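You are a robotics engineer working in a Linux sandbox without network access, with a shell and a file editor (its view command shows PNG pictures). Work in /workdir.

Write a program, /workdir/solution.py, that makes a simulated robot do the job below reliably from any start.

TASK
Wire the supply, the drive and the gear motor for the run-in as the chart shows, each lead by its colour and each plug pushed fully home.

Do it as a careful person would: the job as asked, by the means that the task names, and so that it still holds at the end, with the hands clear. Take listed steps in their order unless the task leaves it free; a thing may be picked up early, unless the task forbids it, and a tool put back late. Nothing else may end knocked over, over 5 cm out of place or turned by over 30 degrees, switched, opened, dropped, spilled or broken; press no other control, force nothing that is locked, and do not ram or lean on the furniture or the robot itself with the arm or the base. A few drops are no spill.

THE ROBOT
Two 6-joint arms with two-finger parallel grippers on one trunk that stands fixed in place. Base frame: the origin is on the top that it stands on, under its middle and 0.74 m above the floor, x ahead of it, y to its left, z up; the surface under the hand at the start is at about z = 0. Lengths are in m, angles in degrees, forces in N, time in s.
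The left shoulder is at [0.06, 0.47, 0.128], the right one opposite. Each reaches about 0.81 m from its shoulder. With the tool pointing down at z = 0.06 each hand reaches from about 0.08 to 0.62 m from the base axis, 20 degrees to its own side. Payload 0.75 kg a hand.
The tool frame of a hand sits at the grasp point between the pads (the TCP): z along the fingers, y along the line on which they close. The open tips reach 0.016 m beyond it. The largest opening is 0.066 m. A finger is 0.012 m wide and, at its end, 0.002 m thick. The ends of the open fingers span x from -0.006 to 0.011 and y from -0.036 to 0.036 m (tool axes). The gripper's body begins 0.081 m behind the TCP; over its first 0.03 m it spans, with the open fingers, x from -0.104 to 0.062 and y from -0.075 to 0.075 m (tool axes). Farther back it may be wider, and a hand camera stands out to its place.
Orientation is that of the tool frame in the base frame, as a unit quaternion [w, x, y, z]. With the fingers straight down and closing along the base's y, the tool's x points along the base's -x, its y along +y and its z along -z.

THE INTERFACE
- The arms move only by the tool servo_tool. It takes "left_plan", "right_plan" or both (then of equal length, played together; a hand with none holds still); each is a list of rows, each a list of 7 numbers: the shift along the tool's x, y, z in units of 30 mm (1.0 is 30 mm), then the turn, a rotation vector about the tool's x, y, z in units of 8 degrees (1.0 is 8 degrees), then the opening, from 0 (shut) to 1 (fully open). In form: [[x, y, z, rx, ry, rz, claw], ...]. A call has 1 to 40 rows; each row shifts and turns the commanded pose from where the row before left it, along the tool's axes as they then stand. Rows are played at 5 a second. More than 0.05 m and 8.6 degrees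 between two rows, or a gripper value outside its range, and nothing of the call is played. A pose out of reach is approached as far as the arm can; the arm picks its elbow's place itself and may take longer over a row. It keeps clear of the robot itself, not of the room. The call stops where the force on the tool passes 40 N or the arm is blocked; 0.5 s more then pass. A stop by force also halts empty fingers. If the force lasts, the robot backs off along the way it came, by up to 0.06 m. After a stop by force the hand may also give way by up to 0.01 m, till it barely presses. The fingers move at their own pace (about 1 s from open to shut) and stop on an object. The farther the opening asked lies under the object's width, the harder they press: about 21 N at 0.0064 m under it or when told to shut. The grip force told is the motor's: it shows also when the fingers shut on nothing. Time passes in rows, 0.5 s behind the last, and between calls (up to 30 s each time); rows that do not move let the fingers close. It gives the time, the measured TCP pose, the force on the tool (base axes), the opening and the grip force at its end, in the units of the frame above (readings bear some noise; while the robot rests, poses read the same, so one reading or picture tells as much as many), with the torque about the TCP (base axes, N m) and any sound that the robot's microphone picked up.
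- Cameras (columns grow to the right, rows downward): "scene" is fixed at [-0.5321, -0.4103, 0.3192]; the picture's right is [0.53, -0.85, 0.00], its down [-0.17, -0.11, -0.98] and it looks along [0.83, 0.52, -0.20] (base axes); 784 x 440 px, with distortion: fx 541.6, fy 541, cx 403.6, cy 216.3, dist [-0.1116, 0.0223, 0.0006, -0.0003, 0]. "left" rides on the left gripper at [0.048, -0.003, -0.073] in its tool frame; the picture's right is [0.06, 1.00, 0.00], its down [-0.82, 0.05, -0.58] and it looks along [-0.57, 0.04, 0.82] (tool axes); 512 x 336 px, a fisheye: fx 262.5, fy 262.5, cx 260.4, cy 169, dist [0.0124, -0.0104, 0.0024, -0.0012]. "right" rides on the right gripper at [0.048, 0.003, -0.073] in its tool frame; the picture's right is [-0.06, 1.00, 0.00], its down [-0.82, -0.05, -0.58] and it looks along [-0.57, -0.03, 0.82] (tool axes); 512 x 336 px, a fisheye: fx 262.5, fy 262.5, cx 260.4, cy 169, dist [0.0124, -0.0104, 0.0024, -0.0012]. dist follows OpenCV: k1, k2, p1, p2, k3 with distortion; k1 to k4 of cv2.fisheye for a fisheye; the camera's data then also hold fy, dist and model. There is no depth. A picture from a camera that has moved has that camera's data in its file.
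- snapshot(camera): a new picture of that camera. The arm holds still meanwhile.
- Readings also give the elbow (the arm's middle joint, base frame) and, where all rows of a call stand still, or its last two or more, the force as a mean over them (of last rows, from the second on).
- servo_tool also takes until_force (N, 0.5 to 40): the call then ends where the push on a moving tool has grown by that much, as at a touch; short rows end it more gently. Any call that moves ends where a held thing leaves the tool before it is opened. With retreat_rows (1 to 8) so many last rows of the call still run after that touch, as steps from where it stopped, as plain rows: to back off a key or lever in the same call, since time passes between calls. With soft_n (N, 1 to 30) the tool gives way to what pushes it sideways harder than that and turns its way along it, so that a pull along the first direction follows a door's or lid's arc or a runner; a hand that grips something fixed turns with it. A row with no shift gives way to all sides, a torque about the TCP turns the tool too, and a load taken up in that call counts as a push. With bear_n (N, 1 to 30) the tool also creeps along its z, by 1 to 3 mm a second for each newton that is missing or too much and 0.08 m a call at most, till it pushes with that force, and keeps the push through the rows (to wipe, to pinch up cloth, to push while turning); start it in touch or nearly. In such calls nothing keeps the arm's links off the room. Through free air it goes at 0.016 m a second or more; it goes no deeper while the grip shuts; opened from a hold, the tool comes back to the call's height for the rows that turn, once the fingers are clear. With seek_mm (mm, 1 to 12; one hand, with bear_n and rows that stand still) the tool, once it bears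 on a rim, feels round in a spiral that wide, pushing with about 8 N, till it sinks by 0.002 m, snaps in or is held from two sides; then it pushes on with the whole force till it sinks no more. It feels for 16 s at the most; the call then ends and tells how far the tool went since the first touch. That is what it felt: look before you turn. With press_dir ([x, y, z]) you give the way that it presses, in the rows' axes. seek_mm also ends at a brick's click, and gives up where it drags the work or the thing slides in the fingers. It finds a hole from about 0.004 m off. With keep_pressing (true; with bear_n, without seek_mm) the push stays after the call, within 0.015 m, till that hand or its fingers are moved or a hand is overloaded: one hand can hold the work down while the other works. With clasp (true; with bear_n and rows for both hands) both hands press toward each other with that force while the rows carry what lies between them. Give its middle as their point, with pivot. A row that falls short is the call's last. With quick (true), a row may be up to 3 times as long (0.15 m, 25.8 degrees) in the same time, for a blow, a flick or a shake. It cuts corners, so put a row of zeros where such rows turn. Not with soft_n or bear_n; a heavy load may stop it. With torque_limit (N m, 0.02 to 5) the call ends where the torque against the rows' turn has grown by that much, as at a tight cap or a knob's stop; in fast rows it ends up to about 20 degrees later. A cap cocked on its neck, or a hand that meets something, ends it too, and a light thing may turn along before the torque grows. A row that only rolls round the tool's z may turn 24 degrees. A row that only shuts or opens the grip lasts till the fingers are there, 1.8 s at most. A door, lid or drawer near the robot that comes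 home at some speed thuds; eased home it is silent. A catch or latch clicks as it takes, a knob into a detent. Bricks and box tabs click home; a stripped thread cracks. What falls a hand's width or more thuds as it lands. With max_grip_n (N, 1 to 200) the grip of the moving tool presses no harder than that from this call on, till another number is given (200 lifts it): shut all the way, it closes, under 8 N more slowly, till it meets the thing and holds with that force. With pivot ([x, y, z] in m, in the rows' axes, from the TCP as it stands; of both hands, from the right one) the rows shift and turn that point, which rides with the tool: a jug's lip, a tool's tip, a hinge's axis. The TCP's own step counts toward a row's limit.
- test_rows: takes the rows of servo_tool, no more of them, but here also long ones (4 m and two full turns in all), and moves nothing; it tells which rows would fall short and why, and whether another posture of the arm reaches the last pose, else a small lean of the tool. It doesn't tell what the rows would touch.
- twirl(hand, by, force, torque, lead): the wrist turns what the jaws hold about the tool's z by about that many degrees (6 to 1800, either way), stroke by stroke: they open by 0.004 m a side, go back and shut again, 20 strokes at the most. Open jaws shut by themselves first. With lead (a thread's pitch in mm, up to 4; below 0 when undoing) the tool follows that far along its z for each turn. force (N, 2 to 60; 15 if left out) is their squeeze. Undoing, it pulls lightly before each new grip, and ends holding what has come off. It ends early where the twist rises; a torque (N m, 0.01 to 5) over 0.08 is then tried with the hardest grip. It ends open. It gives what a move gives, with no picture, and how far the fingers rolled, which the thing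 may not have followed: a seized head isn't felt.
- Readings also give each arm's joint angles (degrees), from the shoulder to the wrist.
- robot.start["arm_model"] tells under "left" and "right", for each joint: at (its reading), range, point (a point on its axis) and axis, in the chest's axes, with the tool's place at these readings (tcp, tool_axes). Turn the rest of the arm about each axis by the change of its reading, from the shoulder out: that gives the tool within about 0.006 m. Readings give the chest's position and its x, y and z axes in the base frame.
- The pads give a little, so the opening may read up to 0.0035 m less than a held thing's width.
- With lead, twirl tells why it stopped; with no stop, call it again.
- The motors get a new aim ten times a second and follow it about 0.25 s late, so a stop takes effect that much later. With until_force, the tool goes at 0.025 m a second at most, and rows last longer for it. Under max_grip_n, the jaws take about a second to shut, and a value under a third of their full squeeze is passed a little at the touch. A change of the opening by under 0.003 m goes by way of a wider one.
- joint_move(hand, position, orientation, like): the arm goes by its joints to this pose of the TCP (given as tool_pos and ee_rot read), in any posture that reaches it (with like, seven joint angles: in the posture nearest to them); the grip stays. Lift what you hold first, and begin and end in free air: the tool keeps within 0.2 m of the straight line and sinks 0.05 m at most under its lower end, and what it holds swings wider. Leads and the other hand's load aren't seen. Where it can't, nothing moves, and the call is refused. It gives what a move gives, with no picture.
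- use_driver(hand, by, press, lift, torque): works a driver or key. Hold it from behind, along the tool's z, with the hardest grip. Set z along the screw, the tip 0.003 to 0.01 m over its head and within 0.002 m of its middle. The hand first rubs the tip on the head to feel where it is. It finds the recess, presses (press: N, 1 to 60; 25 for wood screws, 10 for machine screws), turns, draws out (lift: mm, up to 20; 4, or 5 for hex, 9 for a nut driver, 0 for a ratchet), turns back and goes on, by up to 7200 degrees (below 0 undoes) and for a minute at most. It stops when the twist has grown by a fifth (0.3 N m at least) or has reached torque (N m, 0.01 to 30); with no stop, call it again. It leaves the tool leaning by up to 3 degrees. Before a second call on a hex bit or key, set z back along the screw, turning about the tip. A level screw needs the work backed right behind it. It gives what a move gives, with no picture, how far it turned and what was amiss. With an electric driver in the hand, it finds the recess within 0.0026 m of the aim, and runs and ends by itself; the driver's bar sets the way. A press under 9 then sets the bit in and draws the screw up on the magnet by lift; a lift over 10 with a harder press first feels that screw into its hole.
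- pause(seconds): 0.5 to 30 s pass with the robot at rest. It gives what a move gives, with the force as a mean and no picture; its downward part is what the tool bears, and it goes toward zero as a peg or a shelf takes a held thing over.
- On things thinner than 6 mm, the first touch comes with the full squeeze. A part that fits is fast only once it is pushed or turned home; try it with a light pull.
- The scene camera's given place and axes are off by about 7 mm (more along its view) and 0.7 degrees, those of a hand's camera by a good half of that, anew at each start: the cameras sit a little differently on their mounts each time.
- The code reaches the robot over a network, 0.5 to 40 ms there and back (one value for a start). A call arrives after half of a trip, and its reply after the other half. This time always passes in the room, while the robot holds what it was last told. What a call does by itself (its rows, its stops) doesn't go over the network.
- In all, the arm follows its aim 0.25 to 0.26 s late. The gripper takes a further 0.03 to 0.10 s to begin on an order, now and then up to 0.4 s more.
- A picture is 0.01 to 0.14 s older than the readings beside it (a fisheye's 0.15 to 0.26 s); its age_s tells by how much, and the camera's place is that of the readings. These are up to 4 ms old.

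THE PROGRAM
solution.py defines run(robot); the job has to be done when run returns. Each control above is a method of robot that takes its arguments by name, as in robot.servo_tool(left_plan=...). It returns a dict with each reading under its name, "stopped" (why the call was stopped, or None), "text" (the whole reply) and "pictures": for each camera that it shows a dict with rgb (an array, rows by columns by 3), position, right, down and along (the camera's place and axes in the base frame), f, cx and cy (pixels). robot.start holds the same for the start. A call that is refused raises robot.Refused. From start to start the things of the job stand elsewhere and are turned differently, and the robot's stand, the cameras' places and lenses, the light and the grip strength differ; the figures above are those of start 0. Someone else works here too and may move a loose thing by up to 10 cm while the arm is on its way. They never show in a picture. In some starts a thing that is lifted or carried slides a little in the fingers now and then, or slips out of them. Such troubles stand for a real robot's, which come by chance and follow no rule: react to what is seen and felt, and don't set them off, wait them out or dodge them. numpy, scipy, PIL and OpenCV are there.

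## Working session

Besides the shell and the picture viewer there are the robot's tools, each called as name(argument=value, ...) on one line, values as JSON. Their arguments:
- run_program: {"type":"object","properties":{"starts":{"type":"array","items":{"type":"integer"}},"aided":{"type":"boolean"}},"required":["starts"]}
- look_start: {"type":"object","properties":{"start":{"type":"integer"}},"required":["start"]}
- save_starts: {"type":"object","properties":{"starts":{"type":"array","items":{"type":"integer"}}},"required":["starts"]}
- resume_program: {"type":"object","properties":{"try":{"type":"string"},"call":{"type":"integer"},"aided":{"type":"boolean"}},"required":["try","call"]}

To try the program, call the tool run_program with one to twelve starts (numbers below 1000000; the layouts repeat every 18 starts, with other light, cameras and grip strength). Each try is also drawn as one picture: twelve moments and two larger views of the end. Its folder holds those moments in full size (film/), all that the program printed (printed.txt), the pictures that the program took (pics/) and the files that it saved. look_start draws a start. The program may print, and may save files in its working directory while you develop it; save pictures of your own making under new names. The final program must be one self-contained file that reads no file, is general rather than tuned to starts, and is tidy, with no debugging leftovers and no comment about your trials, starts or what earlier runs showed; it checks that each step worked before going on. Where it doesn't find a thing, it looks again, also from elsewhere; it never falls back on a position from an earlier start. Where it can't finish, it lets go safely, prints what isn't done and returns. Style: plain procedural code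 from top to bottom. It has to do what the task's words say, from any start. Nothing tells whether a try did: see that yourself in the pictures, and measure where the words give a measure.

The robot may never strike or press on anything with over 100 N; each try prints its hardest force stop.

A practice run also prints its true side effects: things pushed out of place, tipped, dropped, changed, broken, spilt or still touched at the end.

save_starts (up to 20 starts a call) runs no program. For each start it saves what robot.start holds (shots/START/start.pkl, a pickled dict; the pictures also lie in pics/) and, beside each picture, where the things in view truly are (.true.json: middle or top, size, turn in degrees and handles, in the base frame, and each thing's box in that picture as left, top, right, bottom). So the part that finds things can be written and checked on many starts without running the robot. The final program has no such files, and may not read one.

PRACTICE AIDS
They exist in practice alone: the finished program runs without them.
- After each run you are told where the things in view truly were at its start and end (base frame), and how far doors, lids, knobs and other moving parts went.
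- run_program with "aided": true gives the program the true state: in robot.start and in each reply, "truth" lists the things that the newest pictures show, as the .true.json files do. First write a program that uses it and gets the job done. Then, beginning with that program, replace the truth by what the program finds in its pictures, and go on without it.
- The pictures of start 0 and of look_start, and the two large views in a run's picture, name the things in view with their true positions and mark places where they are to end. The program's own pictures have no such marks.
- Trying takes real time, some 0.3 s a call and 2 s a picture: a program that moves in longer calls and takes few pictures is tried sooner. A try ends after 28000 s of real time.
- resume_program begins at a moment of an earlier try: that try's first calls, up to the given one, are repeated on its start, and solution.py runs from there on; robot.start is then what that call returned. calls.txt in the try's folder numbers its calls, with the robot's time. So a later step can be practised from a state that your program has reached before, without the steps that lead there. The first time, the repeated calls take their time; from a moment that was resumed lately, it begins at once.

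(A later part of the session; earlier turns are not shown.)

run_program(starts=[82,83,84,85,86,87,88,89])

```text
start 82: the program ran to its end; ended at 533 s after 320 calls; force stops 0; side effects: none; picture: runs/050_start82/film.png
truly, at the start (base frame, m): red lead middle [0.121, 0.058, 0.003]; red plug middle [0.125, 0.238, 0.008], turned -1.0 degrees; red plug middle [0.117, -0.122, 0.008], turned 179.0 degrees; black lead middle [0.19, -0.01, 0.004]; black plug middle [0.165, 0.167, 0.008], turned 6.0 degrees; black plug middle [0.194, -0.187, 0.008], turned 173.0 degrees; orange lead middle [0.2, -0.145, 0.003]; orange plug middle [0.215, 0.029, 0.008], turned -13.0 degrees; orange plug middle [0.205, -0.321, 0.008], turned -179.0 degrees; green lead middle [0.064, 0.002, 0.003]; green plug middle [0.066, 0.181, 0.008], turned -1.0 degrees; green plug middle [0.062, -0.178, 0.008], turned 179.0 degrees; wiring chart middle [0.471, -0.059, 0.142], turned -99.0 degrees
truly, at the end (base frame, m): red lead middle [0.142, 0.132, 0.028]; red plug middle [0.222, 0.24, 0.048], turned -90.0 degrees; red plug middle [0.222, 0.022, 0.048], turned -90.0 degrees; black lead middle [0.144, 0.078, 0.031]; black plug middle [0.222, 0.14, 0.048], turned -90.0 degrees; black plug middle [0.222, -0.03, 0.048], turned -90.0 degrees; orange lead middle [0.14, -0.169, 0.023]; orange plug middle [0.22, -0.086, 0.049], turned -90.0 degrees; orange plug middle [0.22, -0.27, 0.048], turned -90.0 degrees; green lead middle [0.135, -0.228, 0.032]; green plug middle [0.221, -0.142, 0.048], turned -90.0 degrees; green plug middle [0.222, -0.328, 0.048], turned -90.0 degrees

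start 83: the program ran to its end; ended at 966 s after 466 calls; force stops 0; side effects: none; picture: runs/050_start83/film.png
truly, at the start (base frame, m): red lead middle [0.579, -0.059, 0.003]; red plug middle [0.546, -0.236, 0.008], turned 169.0 degrees; red plug middle [0.615, 0.117, 0.008], turned -11.0 degrees; black lead middle [0.456, 0.03, 0.003]; black plug middle [0.467, -0.149, 0.008], turned -177.0 degrees; black plug middle [0.446, 0.21, 0.008], turned 3.0 degrees; orange lead middle [0.526, 0.01, 0.003]; orange plug middle [0.506, -0.166, 0.008], turned 172.0 degrees; orange plug middle [0.551, 0.186, 0.008], turned -9.0 degrees; green lead middle [0.534, 0.117, 0.005]; green plug middle [0.593, -0.05, 0.008], turned -164.0 degrees; green plug middle [0.482, 0.286, 0.008], turned 15.0 degrees; wiring chart middle [0.165, -0.08, 0.142], turned 87.0 degrees
truly, at the end (base frame, m): red lead middle [0.508, -0.184, 0.034]; red plug middle [0.428, -0.29, 0.048], turned 90.0 degrees; red plug middle [0.428, -0.072, 0.048], turned 89.0 degrees; black lead middle [0.515, -0.113, 0.027]; black plug middle [0.428, -0.19, 0.048], turned 90.0 degrees; black plug middle [0.428, -0.02, 0.048], turned 89.0 degrees; orange lead middle [0.508, 0.117, 0.024]; orange plug middle [0.431, 0.036, 0.047], turned 91.0 degrees; orange plug middle [0.431, 0.22, 0.049], turned 91.0 degrees; green lead middle [0.513, 0.175, 0.029]; green plug middle [0.429, 0.092, 0.048], turned 90.0 degrees; green plug middle [0.429, 0.278, 0.048], turned 91.0 degrees

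start 84: the program ran to its end; ended at 536 s after 329 calls; force stops 0; side effects: none; picture: runs/050_start84/film.png
truly, at the start (base frame, m): red lead middle [0.139, 0.082, 0.003]; red plug middle [0.181, 0.257, 0.008], turned -14.0 degrees; red plug middle [0.097, -0.094, 0.008], turned 167.0 degrees; black lead middle [0.196, -0.06, 0.003]; black plug middle [0.208, 0.12, 0.008], turned -4.0 degrees; black plug middle [0.183, -0.239, 0.008], turned 176.0 degrees; orange lead middle [0.161, -0.078, 0.003]; orange plug middle [0.223, 0.081, 0.008], turned -36.0 degrees; orange plug middle [0.147, -0.254, 0.008], turned -180.0 degrees; green lead middle [0.071, -0.101, 0.003]; green plug middle [0.055, 0.078, 0.008], turned 5.0 degrees; green plug middle [0.087, -0.279, 0.008], turned -175.0 degrees; wiring chart middle [0.499, -0.151, 0.142], turned -78.0 degrees
truly, at the end (base frame, m): red lead middle [0.139, 0.137, 0.037]; red plug middle [0.222, 0.24, 0.048], turned -89.0 degrees; red plug middle [0.222, 0.022, 0.048], turned -91.0 degrees; black lead middle [0.137, 0.069, 0.028]; black plug middle [0.222, 0.14, 0.048], turned -90.0 degrees; black plug middle [0.222, -0.03, 0.048], turned -90.0 degrees; orange lead middle [0.138, -0.174, 0.028]; orange plug middle [0.22, -0.086, 0.048], turned -90.0 degrees; orange plug middle [0.22, -0.27, 0.048], turned -106.0 degrees; green lead middle [0.132, -0.242, 0.04]; green plug middle [0.221, -0.143, 0.049], turned -86.0 degrees; green plug middle [0.221, -0.328, 0.049], turned -90.0 degrees; wiring chart middle [0.499, -0.151, 0.142], turned -78.0 degrees

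start 85: the program ran to its end; ended at 544 s after 321 calls; force stops 0; side effects: none; picture: runs/050_start85/film.png
truly, at the start (base frame, m): red lead middle [0.111, 0.007, 0.003]; red plug middle [0.103, 0.187, 0.008], turned 3.0 degrees; red plug middle [0.122, -0.173, 0.008], turned -177.0 degrees; black lead middle [0.194, -0.067, 0.003]; black plug middle [0.18, 0.113, 0.008], turned 4.0 degrees; black plug middle [0.207, -0.246, 0.008], turned -176.0 degrees; orange lead middle [0.132, -0.068, 0.003]; orange plug middle [0.125, 0.109, 0.008], turned 2.0 degrees; orange plug middle [0.138, -0.246, 0.008], turned -178.0 degrees; green lead middle [0.047, -0.008, 0.003]; green plug middle [0.026, 0.17, 0.008], turned 7.0 degrees; green plug middle [0.068, -0.186, 0.008], turned -173.0 degrees; wiring chart middle [0.512, -0.003, 0.142], turned -84.0 degrees
truly, at the end (base frame, m): red lead middle [0.141, 0.131, 0.03]; red plug middle [0.222, 0.24, 0.048], turned -89.0 degrees; red plug middle [0.222, 0.022, 0.048], turned -90.0 degrees; black lead middle [0.142, 0.079, 0.036]; black plug middle [0.222, 0.14, 0.048], turned -90.0 degrees; black plug middle [0.222, -0.03, 0.048], turned -90.0 degrees; orange lead middle [0.133, -0.176, 0.031]; orange plug middle [0.22, -0.086, 0.048], turned 164.0 degrees; orange plug middle [0.22, -0.27, 0.047], turned -89.0 degrees; green lead middle [0.148, -0.24, 0.027]; green plug middle [0.221, -0.142, 0.048], turned -90.0 degrees; green plug middle [0.221, -0.328, 0.048], turned -90.0 degrees

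start 86: the program ran to its end; ended at 596 s after 330 calls; force stops 0; side effects: none; picture: runs/050_start86/film.png
truly, at the start (base frame, m): red lead middle [0.146, 0.179, 0.003]; red plug middle [0.13, 0.358, 0.008], turned 5.0 degrees; red plug middle [0.163, 0.0, 0.008], turned -175.0 degrees; black lead middle [0.186, 0.069, 0.003]; black plug middle [0.174, 0.249, 0.008], turned 4.0 degrees; black plug middle [0.197, -0.111, 0.008], turned -176.0 degrees; orange lead middle [0.133, -0.001, 0.003]; orange plug middle [0.13, 0.177, 0.008], turned 1.0 degrees; orange plug middle [0.136, -0.179, 0.008], turned -179.0 degrees; green lead middle [0.049, -0.031, 0.003]; green plug middle [0.063, -0.21, 0.008], turned -175.0 degrees; wiring chart middle [0.535, -0.019, 0.142], turned -103.0 degrees
truly, at the end (base frame, m): red lead middle [0.141, 0.188, 0.033]; red plug middle [0.222, 0.29, 0.048], turned -90.0 degrees; red plug middle [0.222, 0.072, 0.048], turned -91.0 degrees; black lead middle [0.132, 0.112, 0.032]; black plug middle [0.222, 0.19, 0.048], turned -90.0 degrees; black plug middle [0.222, 0.02, 0.048], turned -90.0 degrees; orange lead middle [0.153, -0.137, 0.03]; orange plug middle [0.22, -0.036, 0.048], turned 89.0 degrees; orange plug middle [0.22, -0.22, 0.048], turned -90.0 degrees; green lead middle [0.135, -0.178, 0.032]; green plug middle [0.221, -0.092, 0.048], turned -90.0 degrees; green plug middle [0.221, -0.278, 0.048], turned -90.0 degrees

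start 87: the program ran to its end; ended at 961 s after 445 calls; force stops 3, the hardest at 49 N; side effects: ri green lead is still touched; picture: runs/050_start87/film.png
truly, at the start (base frame, m): red lead middle [0.055, -0.012, 0.003]; red plug middle [0.06, 0.168, 0.008], turned -2.0 degrees; red plug middle [0.05, -0.192, 0.008], turned 178.0 degrees; black lead middle [0.193, -0.037, 0.003]; black plug middle [0.201, 0.143, 0.008], turned -3.0 degrees; black plug middle [0.185, -0.217, 0.008], turned 178.0 degrees; orange lead middle [0.125, 0.005, 0.003]; orange plug middle [0.129, 0.182, 0.008], turned -1.0 degrees; orange plug middle [0.122, -0.173, 0.008], turned 179.0 degrees; green lead middle [0.169, -0.173, 0.003]; green plug middle [0.2, 0.004, 0.008], turned -10.0 degrees; green plug middle [0.138, -0.35, 0.008], turned 170.0 degrees; wiring chart middle [0.481, 0.008, 0.142], turned -98.0 degrees
truly, at the end (base frame, m): red lead middle [0.146, 0.144, 0.045]; red plug middle [0.222, 0.24, 0.048], turned -90.0 degrees; red plug middle [0.222, 0.022, 0.048], turned -90.0 degrees; black lead middle [0.162, 0.064, 0.043]; black plug middle [0.222, 0.14, 0.048], turned -90.0 degrees; black plug middle [0.222, -0.03, 0.048], turned 89.0 degrees; orange lead middle [0.134, -0.181, 0.032]; orange plug middle [0.22, -0.086, 0.048], turned -70.0 degrees; orange plug middle [0.22, -0.27, 0.048], turned -90.0 degrees; green lead middle [0.074, -0.094, 0.02]; green plug middle [0.127, -0.056, 0.015], turned 158.0 degrees; green plug middle [0.122, -0.217, 0.008], turned -145.0 degrees
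Not done: the green lead is not plugged into ENCODER.
Not done: the green lead is not plugged into motor ENCODER.

start 88: the program ran to its end; ended at 595 s after 335 calls; force stops 0; side effects: none; picture: runs/050_start88/film.png
truly, at the start (base frame, m): red lead middle [0.171, 0.124, 0.003]; red plug middle [0.179, 0.304, 0.008], turned -2.0 degrees; red plug middle [0.163, -0.056, 0.008], turned 178.0 degrees; black lead middle [0.186, -0.078, 0.003]; black plug middle [0.198, 0.098, 0.008], turned -14.0 degrees; black plug middle [0.18, -0.255, 0.008], turned 174.0 degrees; orange lead middle [0.132, -0.067, 0.003]; orange plug middle [0.134, 0.111, 0.008], turned 0.0 degrees; orange plug middle [0.131, -0.244, 0.008], turned 179.0 degrees; green lead middle [0.17, -0.184, 0.004]; green plug middle [0.206, -0.009, 0.008], turned -12.0 degrees; green plug middle [0.14, -0.36, 0.008], turned 170.0 degrees; wiring chart middle [0.467, -0.047, 0.142], turned -92.0 degrees
truly, at the end (base frame, m): red lead middle [0.141, 0.139, 0.034]; red plug middle [0.222, 0.24, 0.048], turned -90.0 degrees; red plug middle [0.222, 0.022, 0.048], turned -90.0 degrees; black lead middle [0.154, 0.053, 0.04]; black plug middle [0.222, 0.14, 0.048], turned -90.0 degrees; black plug middle [0.222, -0.03, 0.048], turned 90.0 degrees; orange lead middle [0.134, -0.177, 0.029]; orange plug middle [0.22, -0.086, 0.048], turned -90.0 degrees; orange plug middle [0.219, -0.27, 0.048], turned -91.0 degrees; green lead middle [0.135, -0.227, 0.031]; green plug middle [0.221, -0.142, 0.049], turned -90.0 degrees; green plug middle [0.221, -0.328, 0.048], turned -90.0 degrees

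start 89: the program ran to its end; ended at 588 s after 359 calls; force stops 0; side effects: none; picture: runs/050_start89/film.png
truly, at the start (base frame, m): red lead middle [0.051, 0.037, 0.003]; red plug middle [0.114, 0.206, 0.008], turned -20.0 degrees; red plug middle [-0.01, -0.132, 0.008], turned 160.0 degrees; black lead middle [0.202, 0.019, 0.003]; black plug middle [0.199, 0.196, 0.008], turned -3.0 degrees; black plug middle [0.164, -0.144, 0.008], turned 146.0 degrees; orange lead middle [0.198, -0.106, 0.004]; orange plug middle [0.221, 0.071, 0.008], turned -7.0 degrees; orange plug middle [0.18, -0.283, 0.008], turned 177.0 degrees; green lead middle [0.054, -0.114, 0.003]; green plug middle [0.067, 0.065, 0.008], turned -3.0 degrees; green plug middle [0.041, -0.293, 0.008], turned 177.0 degrees; wiring chart middle [0.529, -0.001, 0.142], turned -74.0 degrees
truly, at the end (base frame, m): red lead middle [0.141, 0.187, 0.034]; red plug middle [0.222, 0.29, 0.048], turned -90.0 degrees; red plug middle [0.222, 0.072, 0.048], turned -90.0 degrees; black lead middle [0.151, 0.114, 0.021]; black plug middle [0.222, 0.19, 0.048], turned -90.0 degrees; black plug middle [0.222, 0.02, 0.048], turned -90.0 degrees; orange lead middle [0.137, -0.12, 0.023]; orange plug middle [0.22, -0.036, 0.048], turned -90.0 degrees; orange plug middle [0.219, -0.22, 0.047], turned -91.0 degrees; green lead middle [0.136, -0.18, 0.026]; green plug middle [0.221, -0.092, 0.048], turned -90.0 degrees; green plug middle [0.221, -0.278, 0.048], turned -90.0 degrees
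```

View /workdir/runs/050_start87/film.png

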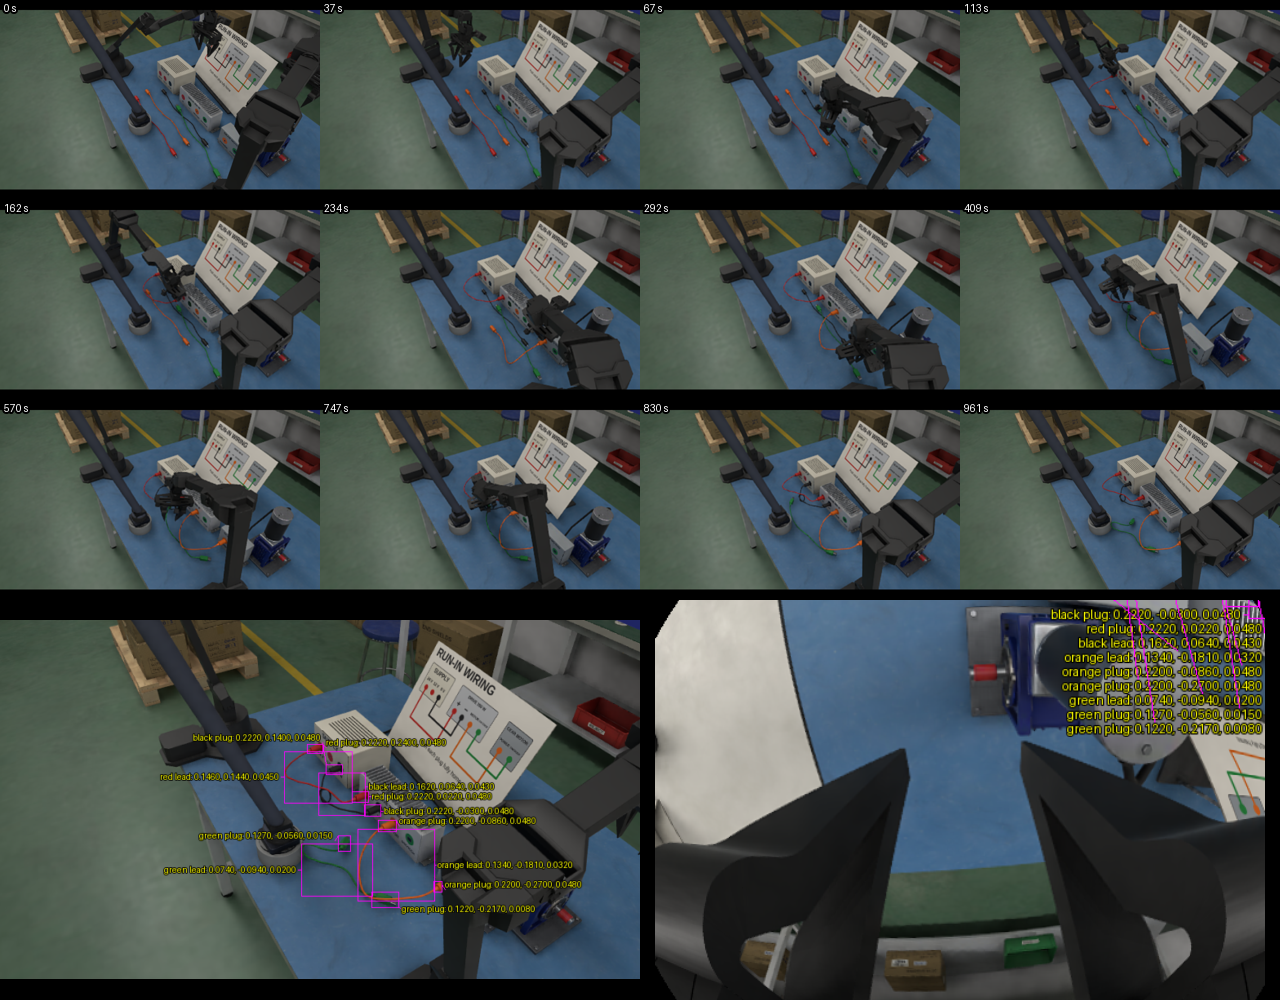

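```bash
cd /workdir; cmp solution.py dev/final_048.py && echo same; ls runs/050_start87 runs/050_start87/film; grep -niE "stop|block|thud|pop|leav|slip" runs/050_start87/calls.txt | cut -c1-220 | head -20; echo ...; tail -42 runs/050_start87/calls.txt | cut -c1-200; ls runs/050_start87/pics/*.png | tail -8; echo; grep -ciE "stop|block|thud|pop|slip|left the" runs/048_*/calls.txt runs/050_*/calls.txt
```

```text
same
runs/050_start87:
calls.txt
film
film.png
pics
printed.txt
solution.py

runs/050_start87/film:
00_0s.png
01_37s.png
02_67s.png
03_113s.png
04_162s.png
05_234s.png
06_292s.png
07_409s.png
08_570s.png
09_747s.png
10_830s.png
11_961s.png
...
404 888.1 s servo_tool
405 888.2 s snapshot
406 890.4 s servo_tool
407 891.8 s servo_tool
408 893.7 s servo_tool
409 895.0 s servo_tool
410 896.4 s servo_tool
411 897.9 s servo_tool
412 899.5 s servo_tool
413 901.2 s servo_tool
414 903.0 s servo_tool
415 904.8 s servo_tool
416 906.7 s servo_tool
417 907.9 s servo_tool
418 910.2 s servo_tool
419 912.4 s servo_tool
420 913.8 s servo_tool
421 913.8 s snapshot
422 915.6 s servo_tool
423 915.7 s snapshot
424 924.4 s servo_tool
425 925.8 s servo_tool
426 931.3 s servo_tool
427 931.4 s snapshot
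428 933.6 s servo_tool
429 934.8 s servo_tool
430 936.7 s servo_tool
431 938.1 s servo_tool
432 939.4 s servo_tool
433 941.0 s servo_tool
434 942.5 s servo_tool
435 944.3 s servo_tool
436 946.0 s servo_tool
437 947.2 s servo_tool
438 948.7 s servo_tool
439 950.9 s servo_tool
440 952.2 s servo_tool
441 953.6 s servo_tool
442 953.6 s snapshot
443 956.1 s servo_tool
444 956.1 s snapshot
445 961.2 s servo_tool
runs/050_start87/pics/452_right.png
runs/050_start87/pics/454_right.png
runs/050_start87/pics/456_right.png
runs/050_start87/pics/472_right.png
runs/050_start87/pics/474_right.png
runs/050_start87/pics/479_left.png
runs/050_start87/pics/494_left.png
runs/050_start87/pics/496_left.png

runs/048_start72/calls.txt:0
runs/048_start73/calls.txt:0
runs/048_start74/calls.txt:0
runs/048_start75/calls.txt:0
runs/048_start76/calls.txt:0
runs/048_start77/calls.txt:0
runs/048_start78/calls.txt:0
runs/048_start79/calls.txt:0
runs/048_start80/calls.txt:0
runs/048_start81/calls.txt:0
runs/050_start82/calls.txt:0
runs/050_start83/calls.txt:0
runs/050_start84/calls.txt:0
runs/050_start85/calls.txt:0
runs/050_start86/calls.txt:0
runs/050_start87/calls.txt:0
runs/050_start88/calls.txt:0
runs/050_start89/calls.txt:0
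```

```bash
cd /workdir; grep -n joint_move runs/050_start87/calls.txt; grep -c joint_move runs/048_*/calls.txt runs/050_*/calls.txt | tr '\n' ' '; python3 - <<'EOF'
import cv2,glob,numpy as np,os
fs=sorted(glob.glob('/workdir/runs/050_start87/pics/*.png'))
ts=[l.split()[1] for l in open('/workdir/runs/050_start87/calls.txt') if 'snapshot' in l]
fs=fs[-len(ts):]
sel=[(f,t) for f,t in zip(fs,ts) if 280<float(t)<835]
print(len(sel),[(os.path.basename(f)[:5],t) for f,t in sel])
idx=np.unique(np.linspace(0,len(sel)-1,30).round().astype(int))
ims=[]
for i in idx:
    f,t=sel[i]; im=cv2.resize(cv2.imread(f),(360,236)); cv2.putText(im,os.path.basename(f)[:5]+' '+t,(5,20),0,0.6,(0,255,255),2); ims.append(im)
while len(ims)%5: ims.append(0*ims[0])
cv2.imwrite('/workdir/v/n.png',np.vstack([np.hstack(ims[k:k+5]) for k in range(0,len(ims),5)]))
EOF
```

```text
1:1 1.1 s joint_move
3:3 8.8 s joint_move
runs/048_start72/calls.txt:2 runs/048_start73/calls.txt:2 runs/048_start74/calls.txt:2 runs/048_start75/calls.txt:2 runs/048_start76/calls.txt:2 runs/048_start77/calls.txt:2 runs/048_start78/calls.txt:2 runs/048_start79/calls.txt:2 runs/048_start80/calls.txt:2 runs/048_start81/calls.txt:2 runs/050_start82/calls.txt:2 runs/050_start83/calls.txt:2 runs/050_start84/calls.txt:2 runs/050_start85/calls.txt:2 runs/050_start86/calls.txt:2 runs/050_start87/calls.txt:2 runs/050_start88/calls.txt:2 runs/050_start89/calls.txt:2 42 [('192_r', '281.8'), ('194_r', '286.4'), ('196_r', '289.6'), ('210_r', '313.9'), ('214_l', '325.1'), ('216_l', '327.2'), ('225_l', '342.8'), ('246_l', '368.1'), ('248_l', '371.2'), ('253_r', '389.1'), ('268_l', '426.0'), ('273_r', '442.8'), ('275_r', '445.0'), ('283_r', '457.6'), ('305_r', '484.9'), ('307_r', '489.1'), ('309_r', '495.8'), ('311_r', '499.4'), ('313_r',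 '505.1'), ('329_r', '531.1'), ('345_r', '560.5'), ('348_r', '569.9'), ('351_l', '585.2'), ('355_r', '602.3'), ('358_l', '617.6'), ('363_r', '634.8'), ('367_l', '651.4'), ('372_r', '668.6'), ('374_r', '672.6'), ('376_r', '675.5'), ('380_l', '692.3'), ('385_r', '709.7'), ('389_l', '726.1'), ('393_r', '743.4'), ('395_r', '745.6'), ('414_l', '787.4'), ('418_r', '804.0'), ('420_r', '810.2'), ('422_r', '812.8'), ('424_r', '816.0'), ('426_r', '819.4'), ('428_r', '822.6')]
```

View /workdir/v/n.png

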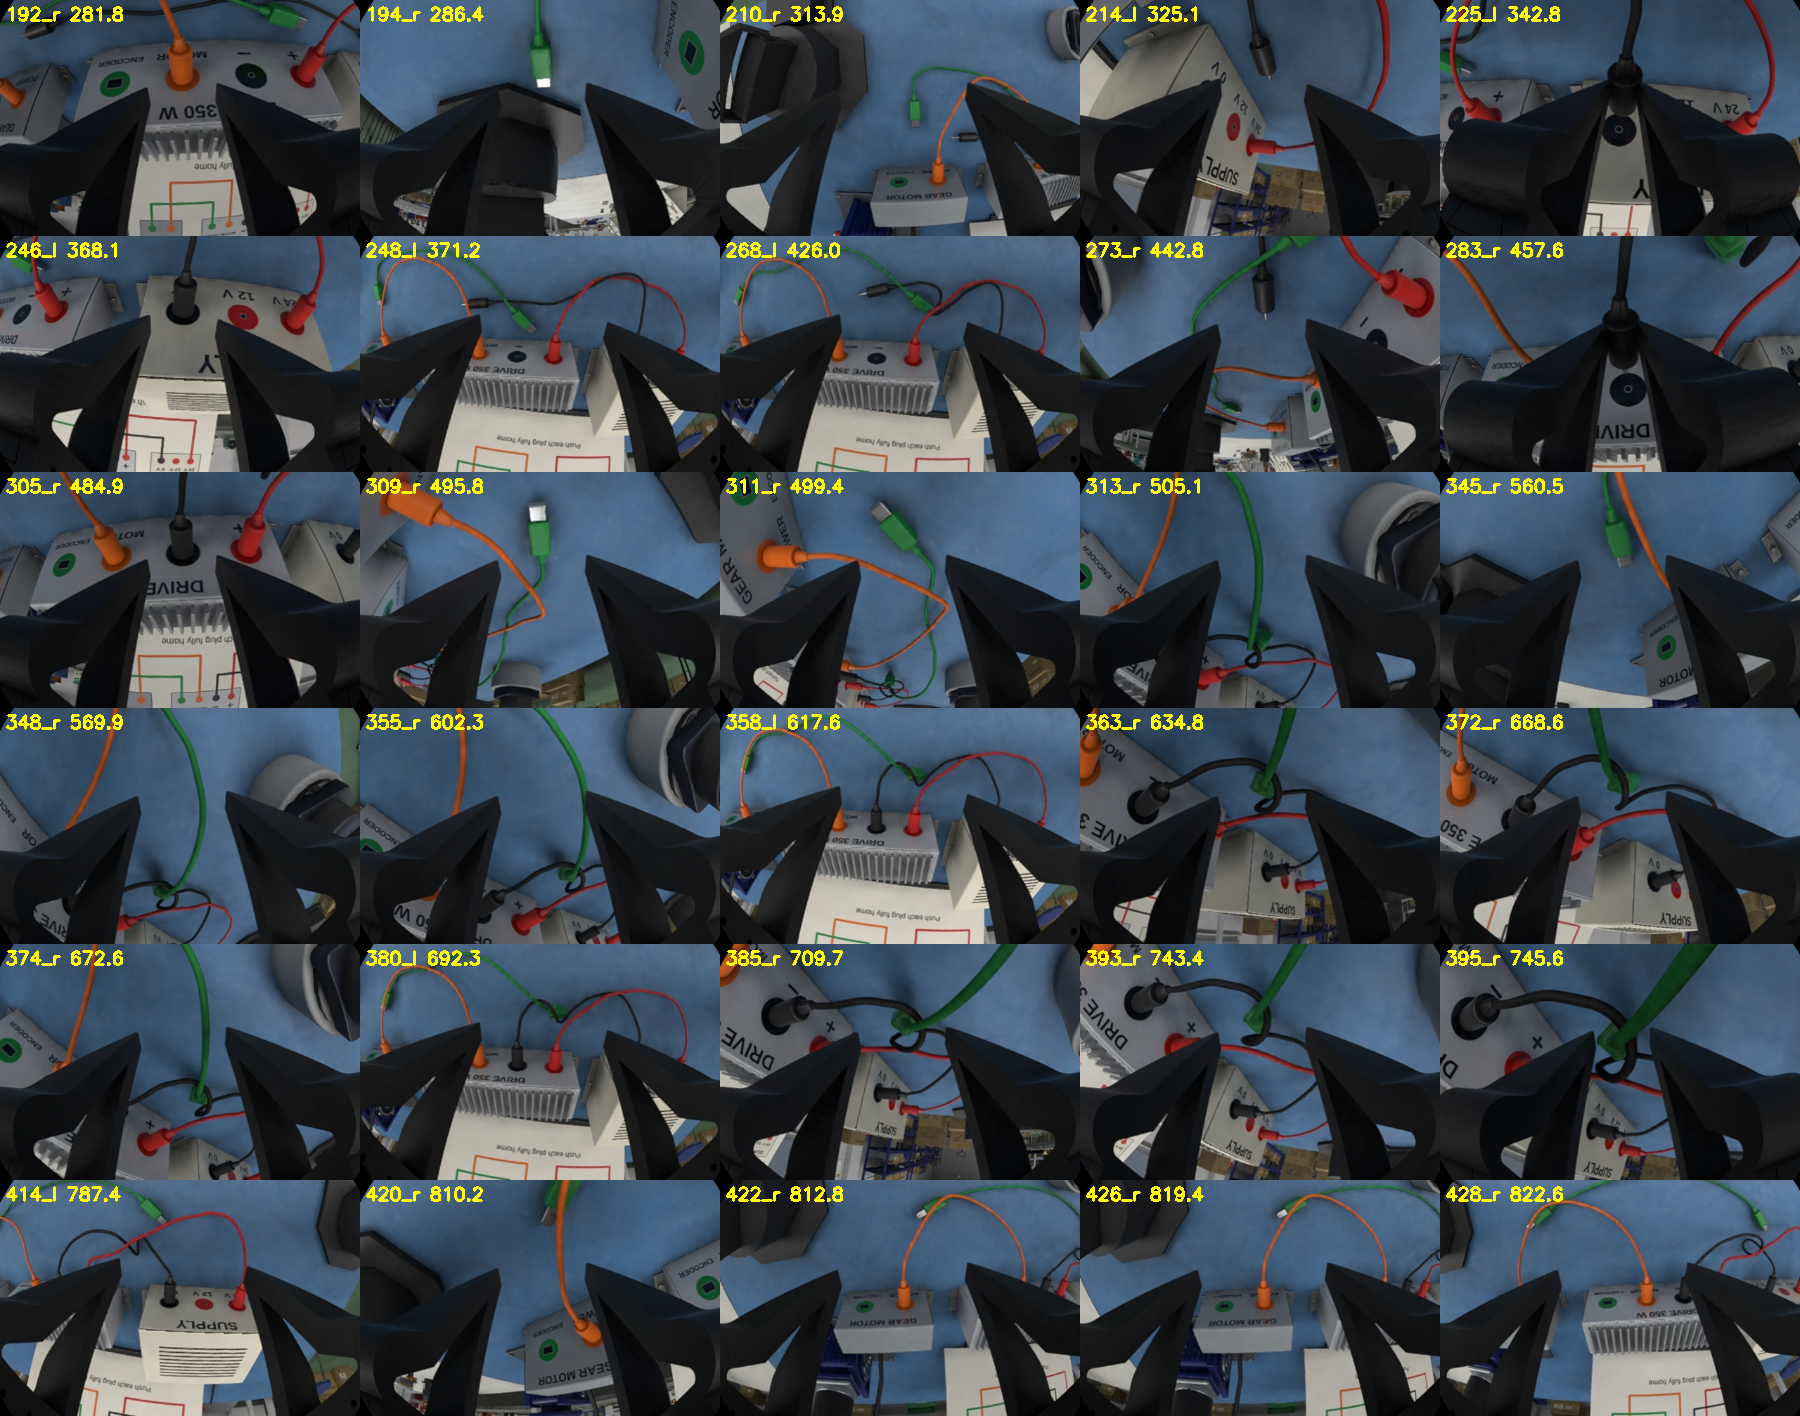

